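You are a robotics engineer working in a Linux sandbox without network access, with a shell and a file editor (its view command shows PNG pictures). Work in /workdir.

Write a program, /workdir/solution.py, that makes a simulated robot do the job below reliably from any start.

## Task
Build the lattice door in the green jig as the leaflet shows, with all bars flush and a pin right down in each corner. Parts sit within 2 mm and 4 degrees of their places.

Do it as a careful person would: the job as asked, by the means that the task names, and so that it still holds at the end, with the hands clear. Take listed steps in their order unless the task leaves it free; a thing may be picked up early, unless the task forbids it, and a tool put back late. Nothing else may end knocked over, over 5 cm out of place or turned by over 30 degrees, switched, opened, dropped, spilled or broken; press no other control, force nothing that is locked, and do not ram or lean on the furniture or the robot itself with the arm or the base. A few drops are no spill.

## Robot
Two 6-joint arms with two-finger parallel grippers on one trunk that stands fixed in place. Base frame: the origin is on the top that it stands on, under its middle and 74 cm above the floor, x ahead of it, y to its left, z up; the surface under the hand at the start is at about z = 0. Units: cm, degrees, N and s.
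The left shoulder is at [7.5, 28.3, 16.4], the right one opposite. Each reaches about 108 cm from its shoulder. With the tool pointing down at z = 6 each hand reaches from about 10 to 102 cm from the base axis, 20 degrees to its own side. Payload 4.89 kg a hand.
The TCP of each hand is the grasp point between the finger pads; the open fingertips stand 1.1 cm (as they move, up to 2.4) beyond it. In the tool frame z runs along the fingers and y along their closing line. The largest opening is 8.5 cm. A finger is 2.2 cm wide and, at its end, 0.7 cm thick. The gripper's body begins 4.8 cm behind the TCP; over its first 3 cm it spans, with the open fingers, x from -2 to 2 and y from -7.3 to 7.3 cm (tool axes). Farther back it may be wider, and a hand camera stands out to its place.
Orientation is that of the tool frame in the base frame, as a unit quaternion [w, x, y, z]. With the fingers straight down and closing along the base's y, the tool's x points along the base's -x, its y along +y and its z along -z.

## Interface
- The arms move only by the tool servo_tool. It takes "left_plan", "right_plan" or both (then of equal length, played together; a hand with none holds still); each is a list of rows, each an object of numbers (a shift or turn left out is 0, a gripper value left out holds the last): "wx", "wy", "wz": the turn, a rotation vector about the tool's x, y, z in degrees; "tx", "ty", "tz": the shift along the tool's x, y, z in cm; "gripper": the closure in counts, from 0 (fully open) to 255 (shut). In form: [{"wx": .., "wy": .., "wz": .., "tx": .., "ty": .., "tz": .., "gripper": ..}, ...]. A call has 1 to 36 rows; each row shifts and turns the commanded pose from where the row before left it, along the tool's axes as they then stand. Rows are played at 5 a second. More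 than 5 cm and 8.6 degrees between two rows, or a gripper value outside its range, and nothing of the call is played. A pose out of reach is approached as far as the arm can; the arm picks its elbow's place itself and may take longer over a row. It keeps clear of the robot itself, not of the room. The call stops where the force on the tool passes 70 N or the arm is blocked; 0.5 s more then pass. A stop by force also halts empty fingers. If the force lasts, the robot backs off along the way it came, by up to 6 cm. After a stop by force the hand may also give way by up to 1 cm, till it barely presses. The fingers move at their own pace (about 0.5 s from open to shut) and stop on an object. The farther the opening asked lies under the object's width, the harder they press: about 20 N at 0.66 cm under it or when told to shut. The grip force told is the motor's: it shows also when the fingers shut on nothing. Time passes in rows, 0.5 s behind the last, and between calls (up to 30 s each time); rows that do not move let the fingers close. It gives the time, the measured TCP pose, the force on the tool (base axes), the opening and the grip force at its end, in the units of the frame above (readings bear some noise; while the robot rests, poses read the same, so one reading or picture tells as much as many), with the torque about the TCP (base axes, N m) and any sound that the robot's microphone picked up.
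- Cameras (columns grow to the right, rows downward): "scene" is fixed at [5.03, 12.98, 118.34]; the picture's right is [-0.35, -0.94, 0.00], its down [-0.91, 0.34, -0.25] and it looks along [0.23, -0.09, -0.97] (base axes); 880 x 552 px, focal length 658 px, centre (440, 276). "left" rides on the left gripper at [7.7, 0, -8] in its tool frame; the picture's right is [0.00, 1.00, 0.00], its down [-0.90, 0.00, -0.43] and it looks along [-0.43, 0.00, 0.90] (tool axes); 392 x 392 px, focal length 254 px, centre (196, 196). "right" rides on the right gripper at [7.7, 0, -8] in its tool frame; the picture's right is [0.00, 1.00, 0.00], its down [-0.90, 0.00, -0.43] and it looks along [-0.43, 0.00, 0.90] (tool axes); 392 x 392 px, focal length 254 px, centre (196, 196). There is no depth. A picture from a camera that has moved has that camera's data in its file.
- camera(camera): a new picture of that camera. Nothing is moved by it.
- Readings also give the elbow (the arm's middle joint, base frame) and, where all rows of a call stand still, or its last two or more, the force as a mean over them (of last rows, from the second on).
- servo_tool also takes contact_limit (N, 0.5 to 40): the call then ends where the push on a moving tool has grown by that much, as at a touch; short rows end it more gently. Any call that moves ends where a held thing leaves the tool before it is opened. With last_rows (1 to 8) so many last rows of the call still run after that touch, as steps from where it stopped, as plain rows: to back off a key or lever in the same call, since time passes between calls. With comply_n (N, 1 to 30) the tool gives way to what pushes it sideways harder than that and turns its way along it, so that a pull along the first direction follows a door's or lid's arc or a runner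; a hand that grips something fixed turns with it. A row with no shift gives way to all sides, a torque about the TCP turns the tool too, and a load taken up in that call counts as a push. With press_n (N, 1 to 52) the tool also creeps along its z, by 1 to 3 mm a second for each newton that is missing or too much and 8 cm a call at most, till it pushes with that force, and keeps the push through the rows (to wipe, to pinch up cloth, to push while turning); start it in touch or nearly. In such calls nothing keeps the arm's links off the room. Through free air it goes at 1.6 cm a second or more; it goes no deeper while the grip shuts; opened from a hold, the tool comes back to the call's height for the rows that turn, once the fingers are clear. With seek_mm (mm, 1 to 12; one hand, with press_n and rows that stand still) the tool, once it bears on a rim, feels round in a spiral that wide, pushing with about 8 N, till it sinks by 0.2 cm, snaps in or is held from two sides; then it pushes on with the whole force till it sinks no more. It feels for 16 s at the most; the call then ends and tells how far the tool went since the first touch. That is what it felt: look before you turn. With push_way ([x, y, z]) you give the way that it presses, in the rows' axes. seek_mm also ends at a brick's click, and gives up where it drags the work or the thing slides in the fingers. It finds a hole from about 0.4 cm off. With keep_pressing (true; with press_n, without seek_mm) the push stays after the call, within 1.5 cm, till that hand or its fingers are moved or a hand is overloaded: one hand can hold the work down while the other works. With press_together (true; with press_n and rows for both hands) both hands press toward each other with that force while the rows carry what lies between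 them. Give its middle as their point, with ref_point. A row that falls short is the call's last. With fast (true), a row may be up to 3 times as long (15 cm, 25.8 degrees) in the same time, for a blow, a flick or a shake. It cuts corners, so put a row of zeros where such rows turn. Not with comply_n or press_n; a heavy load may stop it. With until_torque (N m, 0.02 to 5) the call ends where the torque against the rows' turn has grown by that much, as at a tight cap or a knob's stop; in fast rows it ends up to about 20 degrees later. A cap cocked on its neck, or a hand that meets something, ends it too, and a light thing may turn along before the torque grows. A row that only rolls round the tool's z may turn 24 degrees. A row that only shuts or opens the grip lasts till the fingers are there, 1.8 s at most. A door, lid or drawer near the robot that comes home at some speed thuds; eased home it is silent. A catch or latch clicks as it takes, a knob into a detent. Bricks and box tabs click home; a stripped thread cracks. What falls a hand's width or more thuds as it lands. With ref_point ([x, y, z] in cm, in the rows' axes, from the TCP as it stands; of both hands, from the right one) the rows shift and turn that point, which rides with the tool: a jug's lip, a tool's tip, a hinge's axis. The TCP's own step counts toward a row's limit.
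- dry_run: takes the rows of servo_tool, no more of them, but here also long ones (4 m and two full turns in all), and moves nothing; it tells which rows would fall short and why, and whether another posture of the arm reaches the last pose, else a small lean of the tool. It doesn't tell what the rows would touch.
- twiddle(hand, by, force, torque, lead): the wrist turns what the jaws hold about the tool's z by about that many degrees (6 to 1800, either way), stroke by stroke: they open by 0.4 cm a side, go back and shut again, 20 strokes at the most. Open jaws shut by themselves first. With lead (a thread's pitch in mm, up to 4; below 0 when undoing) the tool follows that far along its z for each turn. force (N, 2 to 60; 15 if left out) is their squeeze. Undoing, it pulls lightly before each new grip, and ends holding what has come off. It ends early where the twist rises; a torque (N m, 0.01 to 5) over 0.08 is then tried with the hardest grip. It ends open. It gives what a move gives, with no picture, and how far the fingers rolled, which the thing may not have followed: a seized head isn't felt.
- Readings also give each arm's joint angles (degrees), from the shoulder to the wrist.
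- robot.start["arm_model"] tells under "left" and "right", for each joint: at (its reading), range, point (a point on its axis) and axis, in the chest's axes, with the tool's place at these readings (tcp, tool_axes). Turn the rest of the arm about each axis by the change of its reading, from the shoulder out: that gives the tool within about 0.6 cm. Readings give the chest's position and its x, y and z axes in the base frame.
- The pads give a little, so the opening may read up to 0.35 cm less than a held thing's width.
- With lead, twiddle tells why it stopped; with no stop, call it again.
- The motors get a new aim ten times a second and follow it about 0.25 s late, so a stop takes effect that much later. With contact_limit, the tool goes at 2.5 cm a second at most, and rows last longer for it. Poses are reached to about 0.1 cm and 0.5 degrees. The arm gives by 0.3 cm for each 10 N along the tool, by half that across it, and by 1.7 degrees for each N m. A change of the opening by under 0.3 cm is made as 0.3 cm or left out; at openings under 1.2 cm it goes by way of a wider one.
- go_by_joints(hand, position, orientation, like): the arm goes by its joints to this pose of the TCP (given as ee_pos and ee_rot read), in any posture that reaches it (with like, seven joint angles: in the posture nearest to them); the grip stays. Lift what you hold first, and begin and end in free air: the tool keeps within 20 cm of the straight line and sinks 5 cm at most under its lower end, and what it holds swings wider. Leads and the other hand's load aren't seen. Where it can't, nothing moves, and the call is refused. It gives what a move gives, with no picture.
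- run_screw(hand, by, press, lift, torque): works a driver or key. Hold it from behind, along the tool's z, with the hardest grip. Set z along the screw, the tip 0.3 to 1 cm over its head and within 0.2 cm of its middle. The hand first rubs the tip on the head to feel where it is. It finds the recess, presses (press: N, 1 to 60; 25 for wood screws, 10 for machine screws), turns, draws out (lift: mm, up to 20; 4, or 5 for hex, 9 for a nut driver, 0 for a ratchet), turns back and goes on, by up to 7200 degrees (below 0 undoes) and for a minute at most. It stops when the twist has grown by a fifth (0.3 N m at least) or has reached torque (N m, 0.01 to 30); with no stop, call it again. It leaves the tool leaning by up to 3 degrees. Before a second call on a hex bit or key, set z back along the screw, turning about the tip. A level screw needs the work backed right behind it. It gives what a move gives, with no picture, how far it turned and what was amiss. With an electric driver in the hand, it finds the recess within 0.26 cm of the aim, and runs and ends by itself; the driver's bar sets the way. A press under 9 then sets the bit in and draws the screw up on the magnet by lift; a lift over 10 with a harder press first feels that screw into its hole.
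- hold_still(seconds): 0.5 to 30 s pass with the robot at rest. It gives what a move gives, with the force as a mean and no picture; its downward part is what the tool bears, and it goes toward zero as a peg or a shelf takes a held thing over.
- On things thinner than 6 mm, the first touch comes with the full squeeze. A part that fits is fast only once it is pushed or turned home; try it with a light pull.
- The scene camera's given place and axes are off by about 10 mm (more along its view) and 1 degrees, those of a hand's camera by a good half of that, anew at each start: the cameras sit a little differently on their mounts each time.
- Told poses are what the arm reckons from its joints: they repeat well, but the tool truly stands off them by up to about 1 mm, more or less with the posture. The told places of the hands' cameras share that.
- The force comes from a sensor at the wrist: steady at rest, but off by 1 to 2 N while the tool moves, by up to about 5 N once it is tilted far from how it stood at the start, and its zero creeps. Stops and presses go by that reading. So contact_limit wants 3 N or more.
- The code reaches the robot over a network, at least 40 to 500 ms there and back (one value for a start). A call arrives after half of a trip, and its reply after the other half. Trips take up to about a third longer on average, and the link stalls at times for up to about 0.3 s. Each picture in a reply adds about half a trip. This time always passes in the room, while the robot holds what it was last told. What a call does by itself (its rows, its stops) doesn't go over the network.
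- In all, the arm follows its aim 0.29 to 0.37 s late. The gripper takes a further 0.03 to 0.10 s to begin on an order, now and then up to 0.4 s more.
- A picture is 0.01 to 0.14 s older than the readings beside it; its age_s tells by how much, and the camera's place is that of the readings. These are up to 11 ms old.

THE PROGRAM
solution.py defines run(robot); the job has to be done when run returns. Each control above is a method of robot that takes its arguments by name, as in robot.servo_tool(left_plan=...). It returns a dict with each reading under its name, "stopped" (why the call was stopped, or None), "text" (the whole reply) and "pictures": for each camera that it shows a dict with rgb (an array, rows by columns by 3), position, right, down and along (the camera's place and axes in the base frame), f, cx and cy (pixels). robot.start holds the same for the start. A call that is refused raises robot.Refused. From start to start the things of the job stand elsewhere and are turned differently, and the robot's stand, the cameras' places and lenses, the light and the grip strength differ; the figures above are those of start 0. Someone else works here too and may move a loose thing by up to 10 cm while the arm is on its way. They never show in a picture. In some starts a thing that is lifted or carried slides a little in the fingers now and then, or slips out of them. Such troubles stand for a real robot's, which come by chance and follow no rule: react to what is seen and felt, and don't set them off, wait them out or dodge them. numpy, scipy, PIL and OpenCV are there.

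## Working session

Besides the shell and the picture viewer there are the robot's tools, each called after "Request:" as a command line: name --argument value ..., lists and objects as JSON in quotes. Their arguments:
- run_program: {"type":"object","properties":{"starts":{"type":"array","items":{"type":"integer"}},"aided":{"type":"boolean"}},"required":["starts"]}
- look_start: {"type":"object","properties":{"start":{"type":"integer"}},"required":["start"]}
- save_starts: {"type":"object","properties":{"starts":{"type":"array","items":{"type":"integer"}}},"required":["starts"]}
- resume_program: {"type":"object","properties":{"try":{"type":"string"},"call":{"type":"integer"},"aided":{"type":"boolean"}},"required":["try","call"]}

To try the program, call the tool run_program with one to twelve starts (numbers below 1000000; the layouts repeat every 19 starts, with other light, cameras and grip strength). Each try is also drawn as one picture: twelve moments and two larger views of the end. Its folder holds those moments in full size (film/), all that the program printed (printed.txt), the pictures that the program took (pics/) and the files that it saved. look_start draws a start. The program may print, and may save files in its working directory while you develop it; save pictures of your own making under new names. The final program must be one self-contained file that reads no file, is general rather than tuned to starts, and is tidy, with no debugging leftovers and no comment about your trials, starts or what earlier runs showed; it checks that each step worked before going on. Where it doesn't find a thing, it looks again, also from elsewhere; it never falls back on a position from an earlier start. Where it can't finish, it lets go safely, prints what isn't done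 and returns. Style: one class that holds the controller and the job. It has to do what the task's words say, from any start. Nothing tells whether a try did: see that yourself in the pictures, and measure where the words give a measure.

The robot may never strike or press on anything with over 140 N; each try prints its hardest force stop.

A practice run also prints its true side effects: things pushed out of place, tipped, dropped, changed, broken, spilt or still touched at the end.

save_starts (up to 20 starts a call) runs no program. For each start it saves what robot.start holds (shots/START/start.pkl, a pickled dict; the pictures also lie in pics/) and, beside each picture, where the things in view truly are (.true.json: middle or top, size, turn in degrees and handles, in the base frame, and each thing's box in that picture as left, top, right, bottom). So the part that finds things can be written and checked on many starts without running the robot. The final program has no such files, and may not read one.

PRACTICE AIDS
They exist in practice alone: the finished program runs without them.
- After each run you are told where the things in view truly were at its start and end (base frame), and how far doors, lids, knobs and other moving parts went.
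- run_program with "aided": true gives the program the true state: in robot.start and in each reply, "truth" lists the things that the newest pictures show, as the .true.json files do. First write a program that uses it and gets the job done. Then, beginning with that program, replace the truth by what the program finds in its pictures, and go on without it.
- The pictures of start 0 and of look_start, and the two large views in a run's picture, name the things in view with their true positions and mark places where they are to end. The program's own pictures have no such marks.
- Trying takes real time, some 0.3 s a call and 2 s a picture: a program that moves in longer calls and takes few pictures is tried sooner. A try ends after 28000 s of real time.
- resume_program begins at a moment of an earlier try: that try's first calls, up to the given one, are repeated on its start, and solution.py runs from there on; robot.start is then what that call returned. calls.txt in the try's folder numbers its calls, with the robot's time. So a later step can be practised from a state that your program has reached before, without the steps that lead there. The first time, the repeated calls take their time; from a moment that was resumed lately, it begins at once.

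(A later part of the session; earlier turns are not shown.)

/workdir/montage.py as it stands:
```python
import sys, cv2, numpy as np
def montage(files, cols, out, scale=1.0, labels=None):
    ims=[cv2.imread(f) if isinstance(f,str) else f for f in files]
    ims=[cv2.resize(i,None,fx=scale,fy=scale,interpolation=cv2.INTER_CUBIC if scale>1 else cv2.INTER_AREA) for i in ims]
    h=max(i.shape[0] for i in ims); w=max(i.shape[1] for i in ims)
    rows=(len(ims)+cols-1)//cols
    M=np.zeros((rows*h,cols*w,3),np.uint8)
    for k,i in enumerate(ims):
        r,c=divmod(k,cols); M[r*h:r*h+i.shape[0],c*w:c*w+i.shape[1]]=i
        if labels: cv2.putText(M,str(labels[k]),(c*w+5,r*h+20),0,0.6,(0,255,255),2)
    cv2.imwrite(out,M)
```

View /workdir/view/a.png

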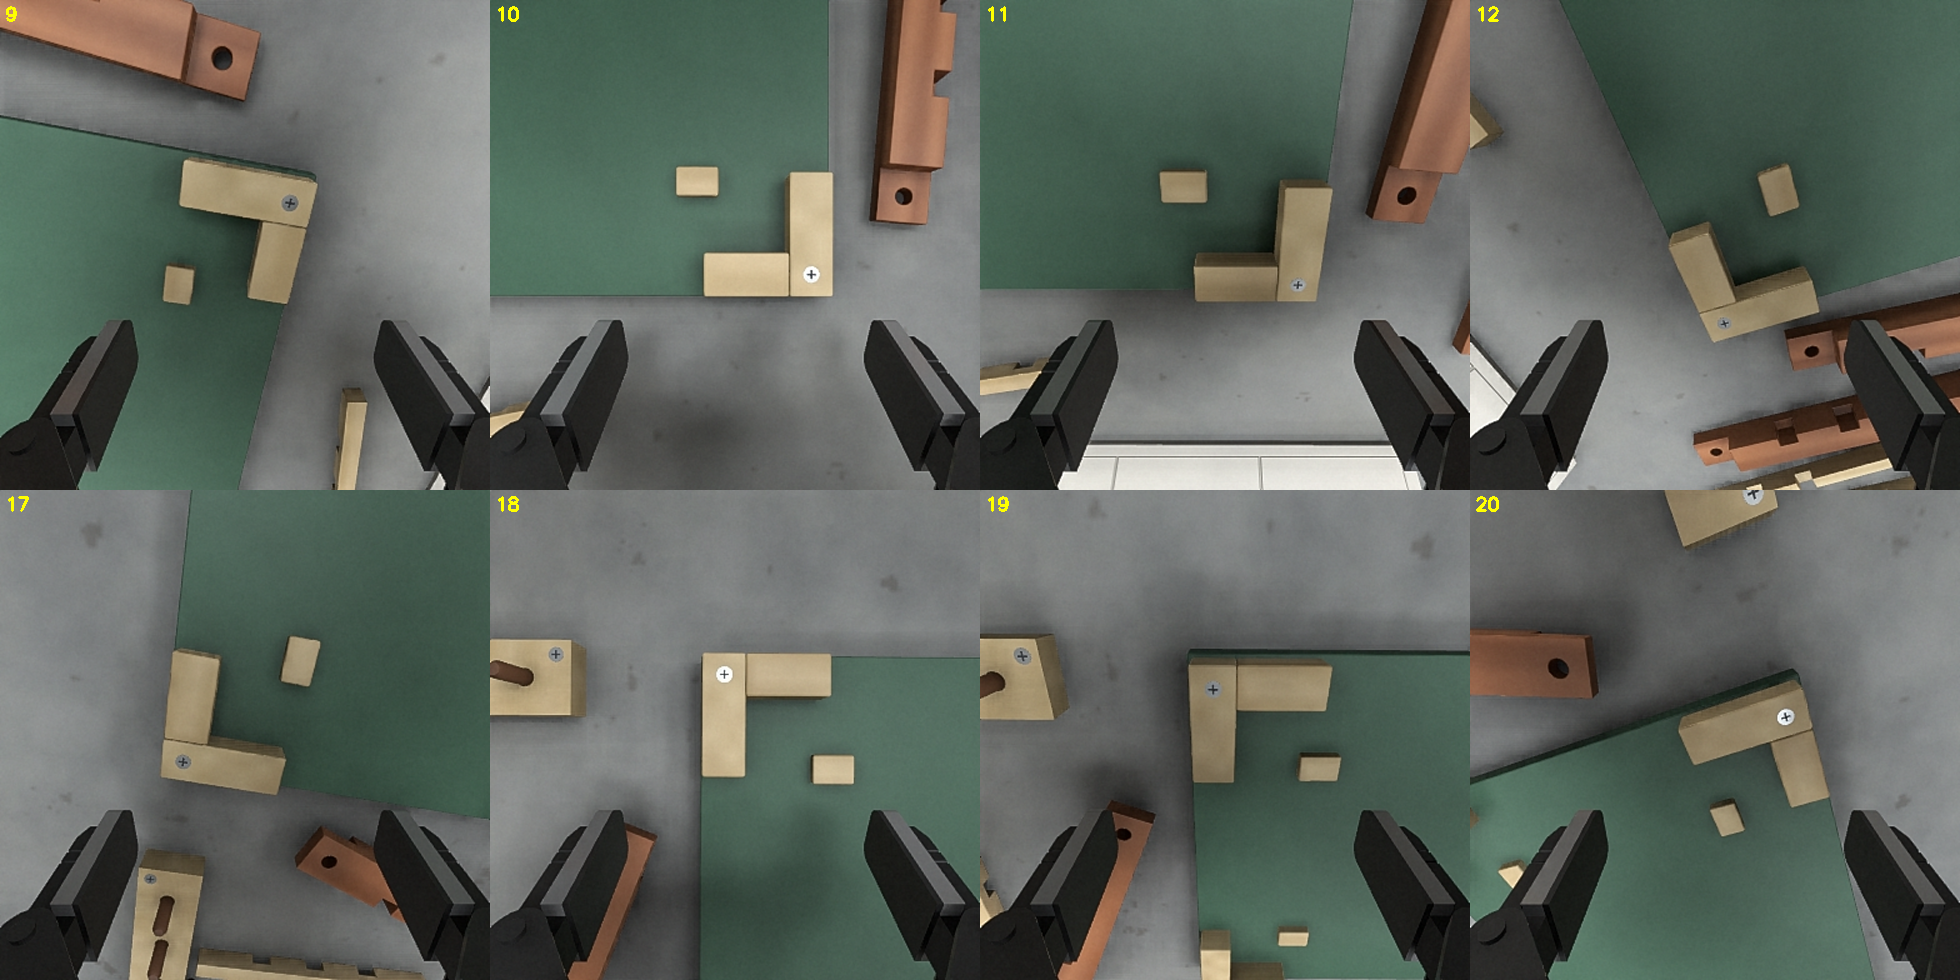

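View /workdir/view/b.png

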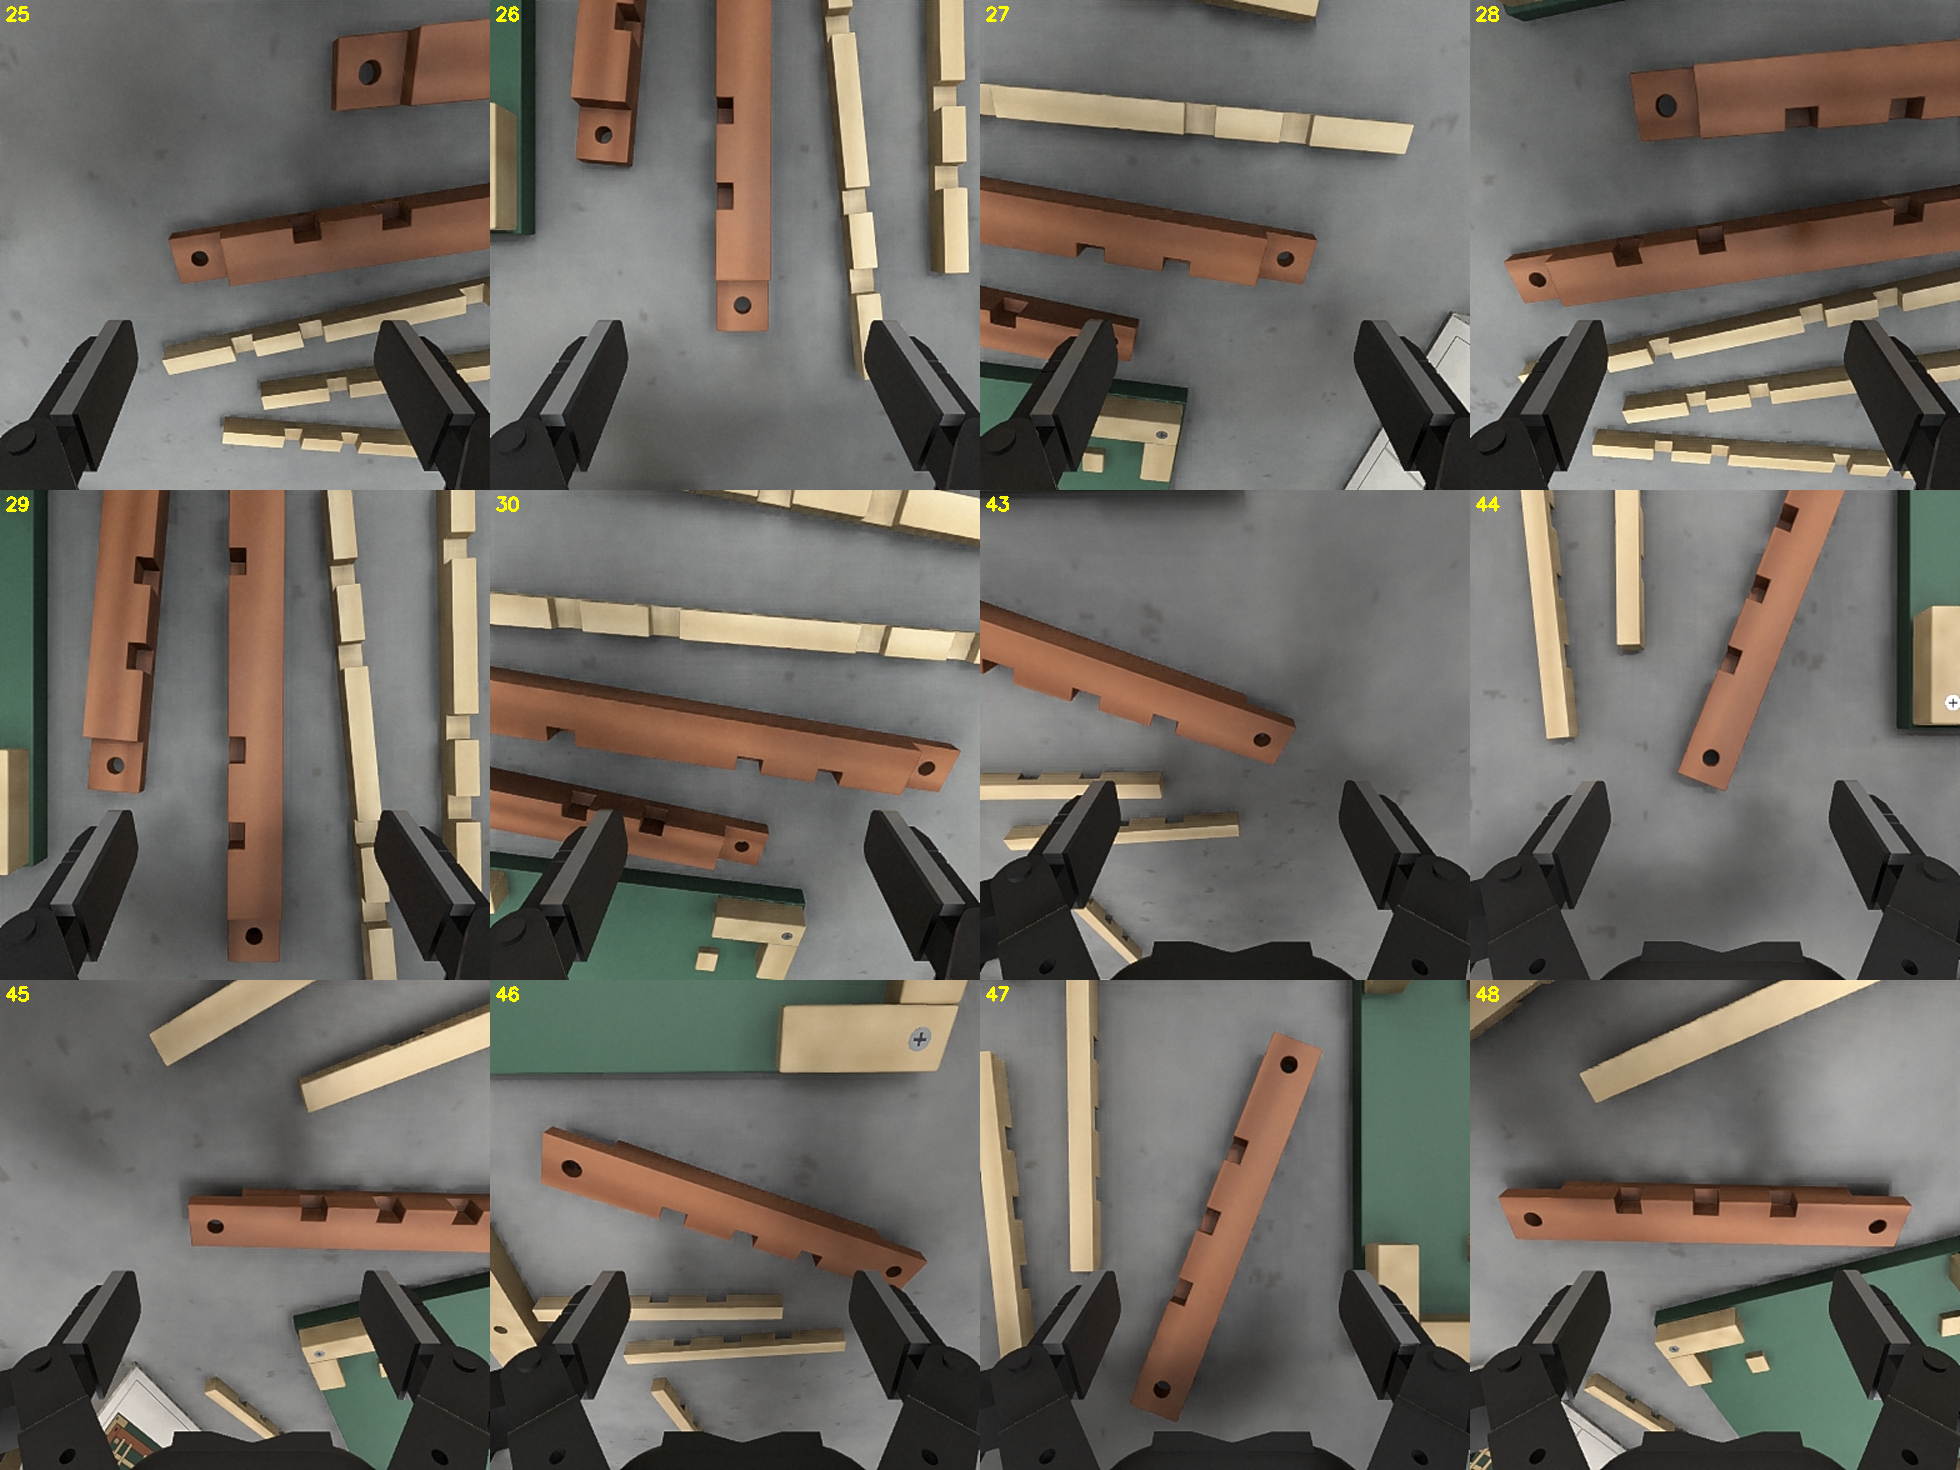

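View /workdir/view/c.png

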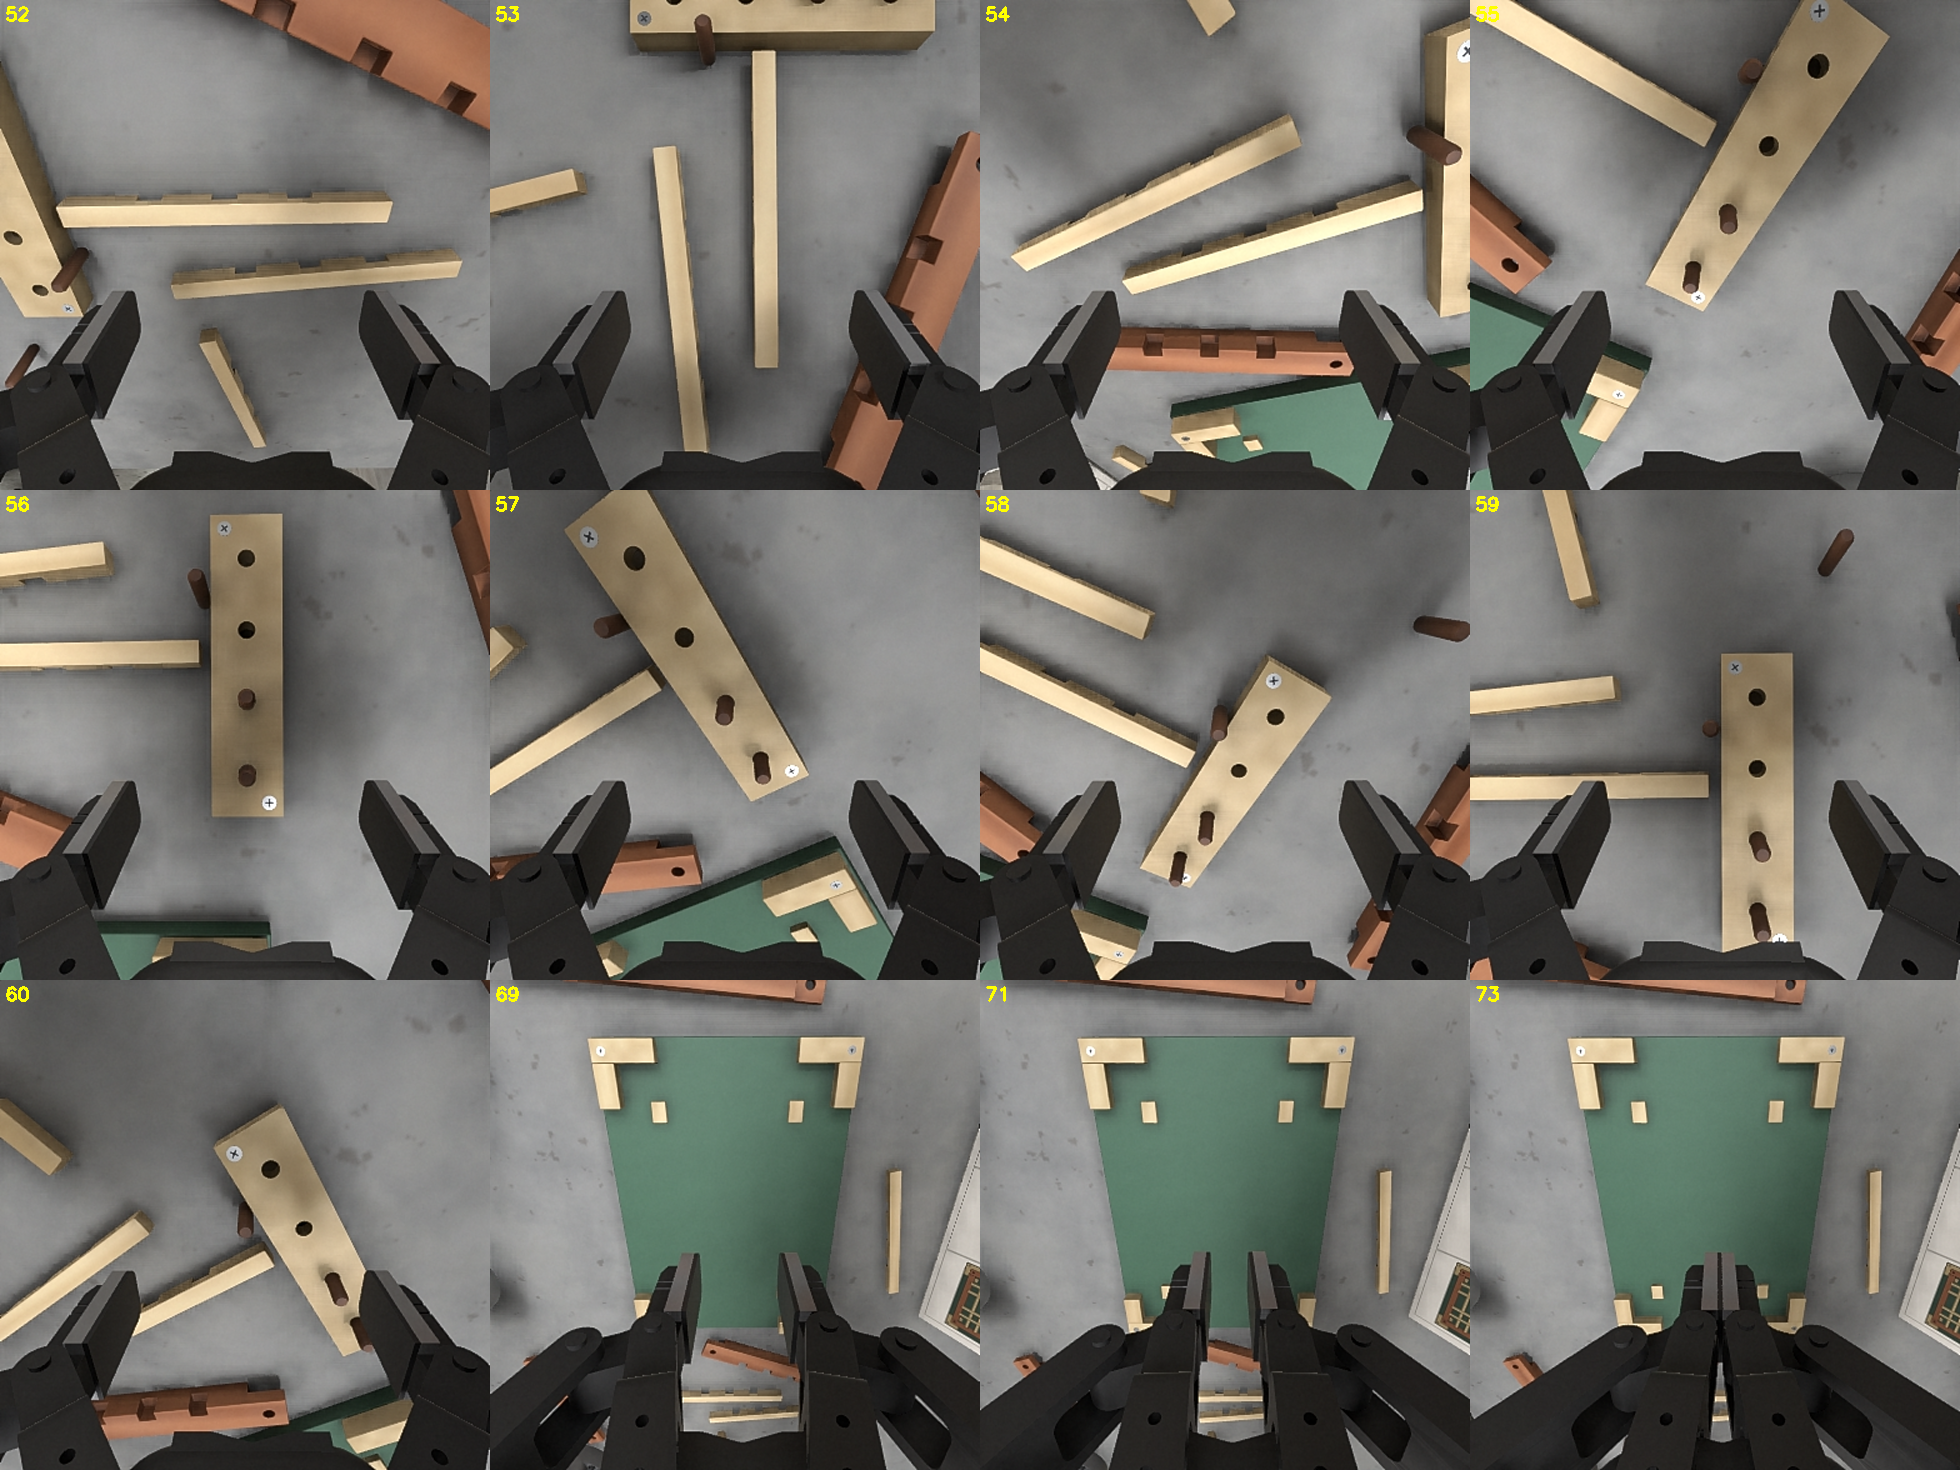

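```bash
cd /workdir; cat > ortho.py <<'E'
import numpy as np, cv2, pickle
def cam(s): return np.array([s['right'],s['down'],s['along']]).T, np.array(s['position'])
def proj(s,P):
    R,c=cam(s); q=(P-c)@R
    return np.stack([s['f']*q[...,0]/q[...,2]+s['cx']-.5, s['f']*q[...,1]/q[...,2]+s['cy']-.5],-1)
def ortho(s,x0,x1,y0,y1,z,res=0.03,grid=1):
    xs=np.arange(x1,x0,-res); ys=np.arange(y1,y0,-res)
    P=np.stack(np.broadcast_arrays(xs[:,None],ys[None,:],z),-1)
    uv=proj(s,P).astype(np.float32)
    im=cv2.remap(s['rgb'][:,:,::-1].copy(),uv[...,0],uv[...,1],cv2.INTER_CUBIC)
    if grid:
        for x in np.arange(np.ceil(x0),x1,grid):
            r=int((x1-x)/res); cv2.line(im,(0,r),(12,r),(0,255,255)); cv2.putText(im,'%g'%x,(14,r+4),0,0.4,(0,255,255))
        for y in np.arange(np.ceil(y0),y1,grid):
            r=int((y1-y)/res); cv2.line(im,(r,0),(r,12),(0,255,255)); cv2.putText(im,'%g'%y,(r-6,24),0,0.4,(0,255,255))
    return im
E
python3 -c "
from ortho import *
from montage import *
S=pickle.load(open('runs/003_start0/rec.pkl','rb'))['shots']
montage([ortho(S[i],38,51,15,28,2.2,0.025) for i in (9,10,11)]+[ortho(S[i],21,34,-11,2,2.2,0.025) for i in (17,18,19)],3,'view/a.png')
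"
```

```text
(no output)
```

View /workdir/view/a.png

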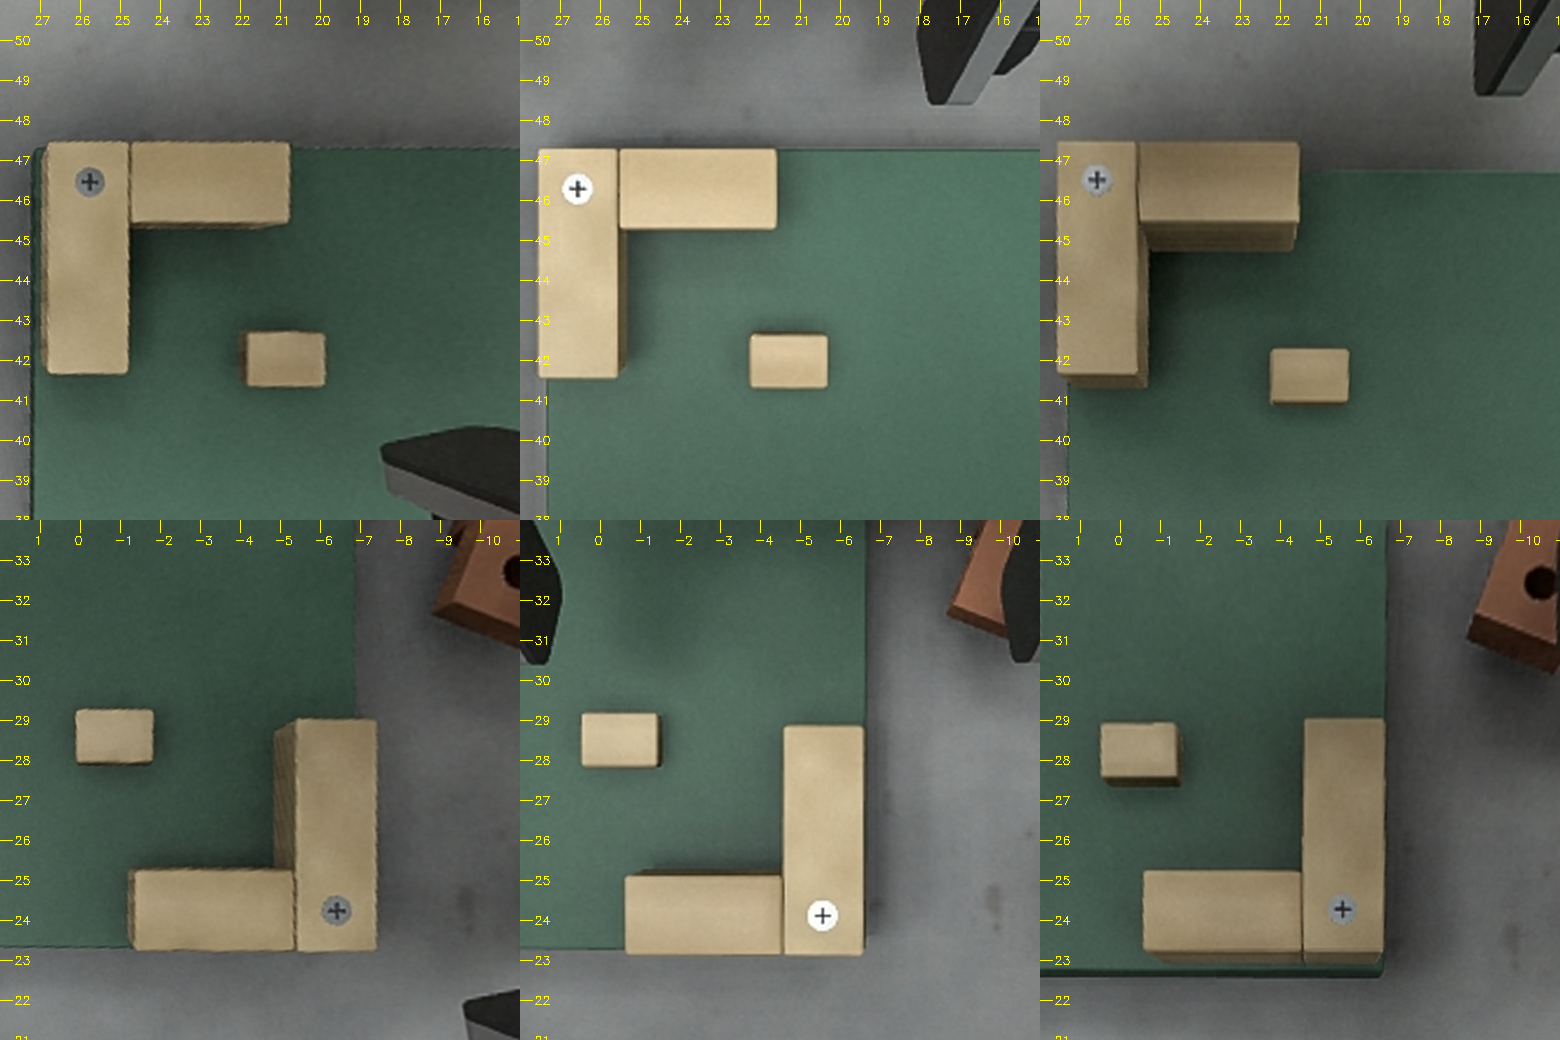

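```bash
cd /workdir; cat > dimfit.py <<'E'
import numpy as np, cv2, pickle
from scipy.spatial.transform import Rotation as Rot
from scipy.ndimage import map_coordinates, gaussian_filter
np.set_printoptions(precision=3,suppress=True,linewidth=160)
def rz(a): return Rot.from_euler('z',a,degrees=True).as_matrix()
class Solid:
    def __init__(s,fn,d,step=0.25):
        s.fn=fn; add,cut,holes=fn(d); A=np.array(add+cut,float).reshape(-1,3,2); s.nadd=len(add)
        s.src=[]; G=[]
        for a in range(3):
            g,i=np.unique(np.round(A[:,a].ravel(),6),return_index=True); G.append(g); s.src.append(i)
        mid=[(g[1:]+g[:-1])/2 for g in G]; occ=np.zeros([len(m) for m in mid],bool)
        for k,b in enumerate(A):
            occ[np.ix_(*[(m>b[a,0])&(m<b[a,1]) for a,m in enumerate(mid)])]=k<len(add)
        s.occ=occ; o=np.pad(occ,1).astype(int); idx=[];ax=[];cv=[]
        for a in range(3):
            b,c=[k for k in range(3) if k!=a]; t=o.transpose(a,b,c)[1:-1]
            n=t[:,:-1,:-1]+t[:,1:,:-1]+t[:,:-1,1:]+t[:,1:,1:]
            for i,j,k in zip(*np.nonzero((n==1)|(n==3))):
                L=G[a][i+1]-G[a][i]; m=max(1,int(round(L/step)))
                for u in (np.arange(m)+.5)/m:
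                    q=[0,0,0]; q[a]=i+u; q[b]=j; q[c]=k; idx.append(q); ax.append(a); cv.append(n[i,j,k]==1)
        s.idx=np.array(idx,float); s.dirs=np.eye(3)[ax]; s.convex=np.array(cv)
        s.ang=np.arange(16)*np.pi/8
        nh=len(holes)*16
        if nh:
            s.dirs=np.vstack([s.dirs,np.tile(np.c_[-np.sin(s.ang),np.cos(s.ang),0*s.ang],(len(holes),1))]); s.convex=np.r_[s.convex,np.ones(nh,bool)]
        s.hole=np.arange(len(s.dirs))>=len(s.idx)
    def grid(s,d):
        add,cut,holes=s.fn(d); A=np.array(add+cut,float).reshape(-1,3,2)
        return [A[:,a].ravel()[s.src[a]] for a in range(3)],holes
    def pts(s,d):
        G,holes=s.grid(d)
        P=np.stack([np.interp(s.idx[:,a],np.arange(len(G[a])),G[a]) for a in range(3)],1)
        for x,y,z,r in holes: P=np.vstack([P,np.c_[x+r*np.cos(s.ang),y+r*np.sin(s.ang),z+0*s.ang]])
        return P
    def visible(s,d,c):
        G,_=s.grid(d); P=s.pts(d); I=np.argwhere(s.occ)
        lo=np.stack([G[a][I[:,a]] for a in range(3)],1); hi=np.stack([G[a][I[:,a]+1] for a in range(3)],1)
        v=c-P; v/=np.linalg.norm(v,axis=1)[:,None]; v[np.abs(v)<1e-9]=1e-9
        t0=(lo[None]-P[:,None])/v[:,None]; t1=(hi[None]-P[:,None])/v[:,None]
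        tn=np.minimum(t0,t1).max(2); tf=np.maximum(t0,t1).min(2)
        return ~((tf-np.maximum(tn,0)>0.01).any(1))
def jig(d):
    X,Y,t,h,a,b,Xi,Yi,sx0,sx1,sy0,sy1,hs=d
    add=[[-X,X,-Y,Y,0,t]]
    for u in (-1,1):
        for v in (-1,1):
            f=lambda x0,x1,y0,y1,z:sorted([u*x0,u*x1])+sorted([v*y0,v*y1])+[t,z]
            add+=[f(Xi,X,a,Y,h),f(b,X,Yi,Y,h),f(sx0,sx1,sy0,sy1,hs)]
    return add,[],[]
jig0=[17.1,12.1,1.0,2.2,6.3,11.1,15.1,10.1,10.02,12.0,5.95,7.35,1.6]
jign='X Y t h a b Xi Yi sx0 sx1 sy0 sy1 hs'.split()
def stile(d):
    L,W,H,lap,hl,p1,p2,pw,py,pz,hx,r=d
    cut=[[lap,L,-W,W,hl,H],[-L,-lap,-W,W,hl,H]]+[[p-pw,p+pw,-W,-py,pz,H] for p in (p1,p2,-p1,-p2)]
    return [[-L,L,-W,W,0,H]],cut,[(hx,0,hl,r),(-hx,0,hl,r)]
stile0=[15,1.3,1.8,12.35,0.9,4.5,8.6,0.65,0.45,0.6,13.7,0.45]
stilen='L W H lap hl p1 p2 pw py pz hx r'.split()
def rail(d):
    L,W,H,lap,hl,p1,pw,py,pz,hx,r=d
    cut=[[lap,L,-W,W,0,hl],[-L,-lap,-W,W,0,hl]]+[[p-pw,p+pw,-W,-py,pz,H] for p in (p1,0,-p1)]
    return [[-L,L,-W,W,0,H]],cut,[(hx,0,H,r),(-hx,0,H,r)]
rail0=[10,1.3,1.8,7.35,0.9,3.7,0.65,0.45,0.6,8.7,0.45]
railn='L W H lap hl p1 pw py pz hx r'.split()
def lbar(d):
    L,W,H,p1,p2,pw,pz=d
    return [[-L,L,-W,W,0,H]],[[p-pw,p+pw,-W,W,pz,H] for p in (p1,p2,-p1,-p2)],[]
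lbar0=[13.2,0.6,1.2,4.5,8.6,0.65,0.6]; lbarn='L W H p1 p2 pw pz'.split()
def sbar(d):
    L,W,H,p1,pw,pz=d
    return [[-L,L,-W,W,0,H]],[[p-pw,p+pw,-W,W,0,pz] for p in (p1,0,-p1)],[]
sbar0=[8.2,0.6,1.2,3.7,0.65,0.6]; sbarn='L W H p1 pw pz'.split()
def holder(d):
    L,W,H,p,r=d
    return [[-L,L,-W,W,0,H]],[],[(k*p,0,H,r) for k in (-1.5,-.5,.5,1.5)]
holder0=[7.6,1.8,2.0,3.6,0.45]; holdern='L W H p r'.split()
RT=Rot.from_rotvec([-20.0,-19.95,88.43],degrees=True).as_matrix()
def campose(s,c,mode='cam'):
    if mode=='cam':
        R=np.array([s['right'],s['down'],s['along']]).T; p=np.array(s['position'])
    else:
        R=s['R']@RT; p=s['p']+s['R']@[7.68,0,-7.9]
    dR=Rot.from_rotvec(c[3:6],degrees=True).as_matrix()
    return R@dR,p+R@c[:3]
def project(s,c,P,mode,dv=None):
    R,p=campose(s,c,mode)
    if dv is not None: p=p+dv[:3]; R=Rot.from_rotvec(dv[3:],degrees=True).as_matrix()@R
    q=(P-p)@R; xy=q[:,:2]/np.maximum(q[:,2:],0.1); r2=np.minimum((xy**2).sum(1,keepdims=True),1.5)
    return s['f']*(1+c[6])*xy*(1+c[7]*r2+c[10]*r2**2)+np.array([195.5+c[8],195.5+c[9]])
def fingermask(S):
    st=np.stack([s['rgb'].astype(np.float32).mean(2) for s in S]); m=(np.percentile(st,75,axis=0)<75)|(st.std(0)<14)
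    m[:200]=0
    m=cv2.morphologyEx(m.astype(np.uint8),cv2.MORPH_CLOSE,np.ones((15,15)))
    return cv2.dilate(m,np.ones((15,15)))>0
def search(img,uv,n,rng,minc=6):
    ts=np.arange(-rng-1,rng+1.01,0.25); tang=np.c_[-n[:,1],n[:,0]]
    prof=0
    for o in (-1,0,1):
        q=(uv[:,None]+ts[None,:,None]*n[:,None]+o*tang[:,None]).astype(np.float32)
        prof=prof+np.stack([map_coordinates(img[k],[q[...,1],q[...,0]],order=3,prefilter=False,mode='nearest') for k in range(3)],-1)/3
    g=np.linalg.norm(prof[:,6:]-prof[:,:-6],axis=2); t=ts[3:-3]
    pk=(g[:,1:-1]>=g[:,:-2])&(g[:,1:-1]>g[:,2:])
    sc=np.where(pk,g[:,1:-1]*np.exp(-.5*(t[1:-1]/(0.7*rng))**2),0); k=sc.argmax(1)+1; i=np.arange(len(k))
    a,b,c=g[i,k-1],g[i,k],g[i,k+1]; off=t[k]+0.25*0.5*(a-c)/np.minimum(a-2*b+c,-1e-6)
    return off,np.where(sc.max(1)>minc,b,0)
def fit(S,objs,dims,fns,cams,freed,freec,mode='cam',sched=(8,6,4,3,2,2,1.5,1.5),perview=None,verbose=True):
    from scipy.ndimage import spline_filter
    from scipy.spatial import cKDTree
    masks={h:fingermask([s for s in S if s['hand']==h]) for h in set(s['hand'] for s in S)}
    imgs=[[spline_filter(gaussian_filter(s['rgb'][...,k].astype(float),0.5)) for k in range(3)] for s in S]
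    sol={k:Solid(fns[k],dims[k]) for k in dims}
    dv=np.zeros((len(S),6))
    def world(o): return sol[o[0]].pts(dims[o[0]])@rz(o[1][3]).T+o[1][:3]
    for rng in sched:
        var=[(cams[h],i,1e-4) for h in masks for i in freec]+[(o[1],i,1e-4) for o in objs for i in (0,1,3)]+[(dims[k],i,1e-4) for k in dims for i in freed.get(k,[])]
        M=[]
        for j,s in enumerate(S):
            c=cams[s['hand']]; R,p=campose(s,c,mode); ent=[]
            for oi,o in enumerate(objs):
                if len(o)>2 and s['hand'] not in o[2]: continue
                P=world(o); uv=project(s,c,P,mode,dv[j]); q=(P-p)@R
                ok=(uv>6).all(1)&(uv<385).all(1)&(q[:,2]>3)&(q[:,2]<45)&(np.abs(q[:,:2]/q[:,2:]).max(1)<0.9)
                if ok.sum()<10: continue
                so=sol[o[0]]; ok&=so.visible(dims[o[0]],rz(o[1][3]).T@(p-o[1][:3]))
                t=project(s,c,P+0.01*so.dirs@rz(o[1][3]).T,mode,dv[j])-uv; ln=np.linalg.norm(t,axis=1); t/=ln[:,None]+1e-12
                I=np.nonzero(ok)[0]
                if len(I)<5: continue
                n=np.c_[t[:,1],-t[:,0]]
                d=uv[I][None]-uv[I][:,None]; dn=np.abs((d*n[I][:,None]).sum(2)); dt=np.abs((d*t[I][:,None]).sum(2))
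                close=((dn>0.3)&(dn<max(3.0,rng*.8))&(dt<3)&(np.abs(t[I]@t[I].T)>0.8)&~(so.hole[I][:,None]&so.hole[I][None])).any(1)
                I=I[~close]; I=I[~masks[s['hand']][uv[I,1].astype(int),uv[I,0].astype(int)]&(ln[I]*25>0.8)]
                if len(I)==0: continue
                off,st=search(imgs[j],uv[I],n[I],rng); k=st>0; I=I[k]
                ent.append((oi,I,n[I],((uv[I]+off[k,None]*n[I])*n[I]).sum(1),np.minimum(st[k]/40,1)))
            M.append(ent)
        def res(js=None):
            W=[world(o) for o in objs]
            return [np.concatenate([(project(S[j],cams[S[j]['hand']],W[oi][I],mode,dv[j])*n).sum(1)-m for oi,I,n,m,w in M[j]]+[[]]) for j in range(len(S))]
        w0=np.concatenate([e[4] for ent in M for e in ent]); rl=res(); r=np.concatenate(rl); J=[]
        for a,i,e in var:
            a[i]+=e; J.append((np.concatenate(res())-r)/e); a[i]-=e
        J=np.array(J).T; lam=np.full(len(var),1e-2); x0=np.zeros(len(var))
        if perview is not None:
            Jv=np.zeros((len(r),len(S)*6)); st=np.cumsum([0]+[len(a) for a in rl])
            for i in range(6):
                dv[:,i]+=1e-4; g=(np.concatenate(res())-r)/1e-4; dv[:,i]-=1e-4
                for j in range(len(S)): Jv[st[j]:st[j+1],6*j+i]=g[st[j]:st[j+1]]
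            J=np.c_[J,Jv]; lam=np.r_[lam,np.tile(1/np.array(perview)**2,len(S))]; x0=np.r_[x0,dv.ravel()]
        dx=np.zeros(J.shape[1]); sg=max(rng/5,0.25)
        for it in range(6):
            e=r+J@dx; w=w0/(1+(e/sg)**2)**2
            dx=-np.linalg.solve((J.T*w)@J+np.diag(lam),(J.T*w)@r+lam*x0)
        for (a,i,_),x in zip(var,dx): a[i]+=x
        if perview is not None: dv+=dx[len(var):].reshape(-1,6)
        e=r+J@dx
        if verbose: print('rng',rng,'n',len(e),'mad',np.median(np.abs(e[w0>.5])).round(3))
    def draw(j,sc=3):
        s=S[j]; im=cv2.resize(s['rgb'][:,:,::-1],None,fx=sc,fy=sc,interpolation=cv2.INTER_CUBIC)
        for oi,I,n,m,w in M[j]:
            uv=project(s,cams[s['hand']],world(objs[oi])[I],mode,dv[j]); e=(uv*n).sum(1)-m
            for p,ee in zip(uv,e): cv2.circle(im,tuple(((p+.5)*sc-.5).round().astype(int)),1,(0,255,0) if abs(ee)<.5 else (0,0,255),-1)
        return im
    return dv,draw
E
cat > f1.py <<'E'
from dimfit import *
from montage import montage
import sys
S=[s for s in pickle.load(open('runs/003_start0/rec.pkl','rb'))['shots'] if s['tag'] in('jig','corner')]
for mode in ('cam','tool'):
    cams={'left':np.zeros(11),'right':np.zeros(11)}
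    objs=[('jig',np.array([35.2,10,0,90.]))]; dims={'jig':np.array(jig0)}
    fit(S,objs,dims,{'jig':jig},cams,{},range(6),mode,sched=(14,12,10,8,6),verbose=False)
    dv,draw=fit(S,objs,dims,{'jig':jig},cams,{'jig':range(13)},range(8),mode,sched=(6,4,3,2,2,1.5))
    print(mode,cams,objs,dict(zip(jign,dims['jig'].round(3).tolist())))
    if mode=='cam':
        montage([draw(j,2) for j in (0,4,9,11,19,26)],3,'view/a.png'); pickle.dump((cams,objs,dims),open('f1.pkl','wb'))
E
time python3 f1.py
```

```text
rng 6 n 10541 mad 0.457
rng 4 n 11836 mad 0.351
rng 3 n 12691 mad 0.288
rng 2 n 12564 mad 0.262
rng 2 n 13431 mad 0.248
rng 1.5 n 12849 mad 0.223
cam {'left': array([-0.452, -0.214,  0.257,  0.456,  0.244, -0.144,  0.003,  0.   ,  0.   ,  0.   ,  0.   ]), 'right': array([ 0.176,  0.539,  1.355,  0.267, -0.691,  0.043, -0.044, -0.024,  0.   ,  0.   ,  0.   ])} [('jig', array([34.907, 10.062,  0.   , 89.995]))] {'X': 16.973, 'Y': 11.982, 't': 1.474, 'h': 2.348, 'a': 6.418, 'b': 11.211, 'Xi': 15.058, 'Yi': 10.07, 'sx0': 9.816, 'sx1': 11.768, 'sy0': 5.978, 'sy1': 7.326, 'hs': 1.464}
rng 6 n 10525 mad 0.423
rng 4 n 11687 mad 0.417
rng 3 n 11947 mad 0.383
rng 2 n 11668 mad 0.341
rng 2 n 11652 mad 0.323
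rng 1.5 n 11342 mad 0.291
tool {'left': array([-0.503, -0.162,  0.297,  0.476,  0.296, -0.115, -0.001, -0.004,  0.   ,  0.   ,  0.   ]), 'right': array([-0.149,  0.57 , -1.275,  0.137, -0.355,  0.255,  0.026, -0.033,  0.   ,  0.   ,  0.   ])} [('jig', array([34.961, 10.011,  0.   , 89.961]))] {'X': 17.154, 'Y': 12.156, 't': 1.181, 'h': 2.21, 'a': 6.383, 'b': 11.176, 'Xi': 15.063, 'Yi': 10.028, 'sx0': 9.828, 'sx1': 11.767, 'sy0': 5.984, 'sy1': 7.328, 'hs': 1.631}
real	1m28.122s
user	1m54.620s
sys	0m1.612s
```

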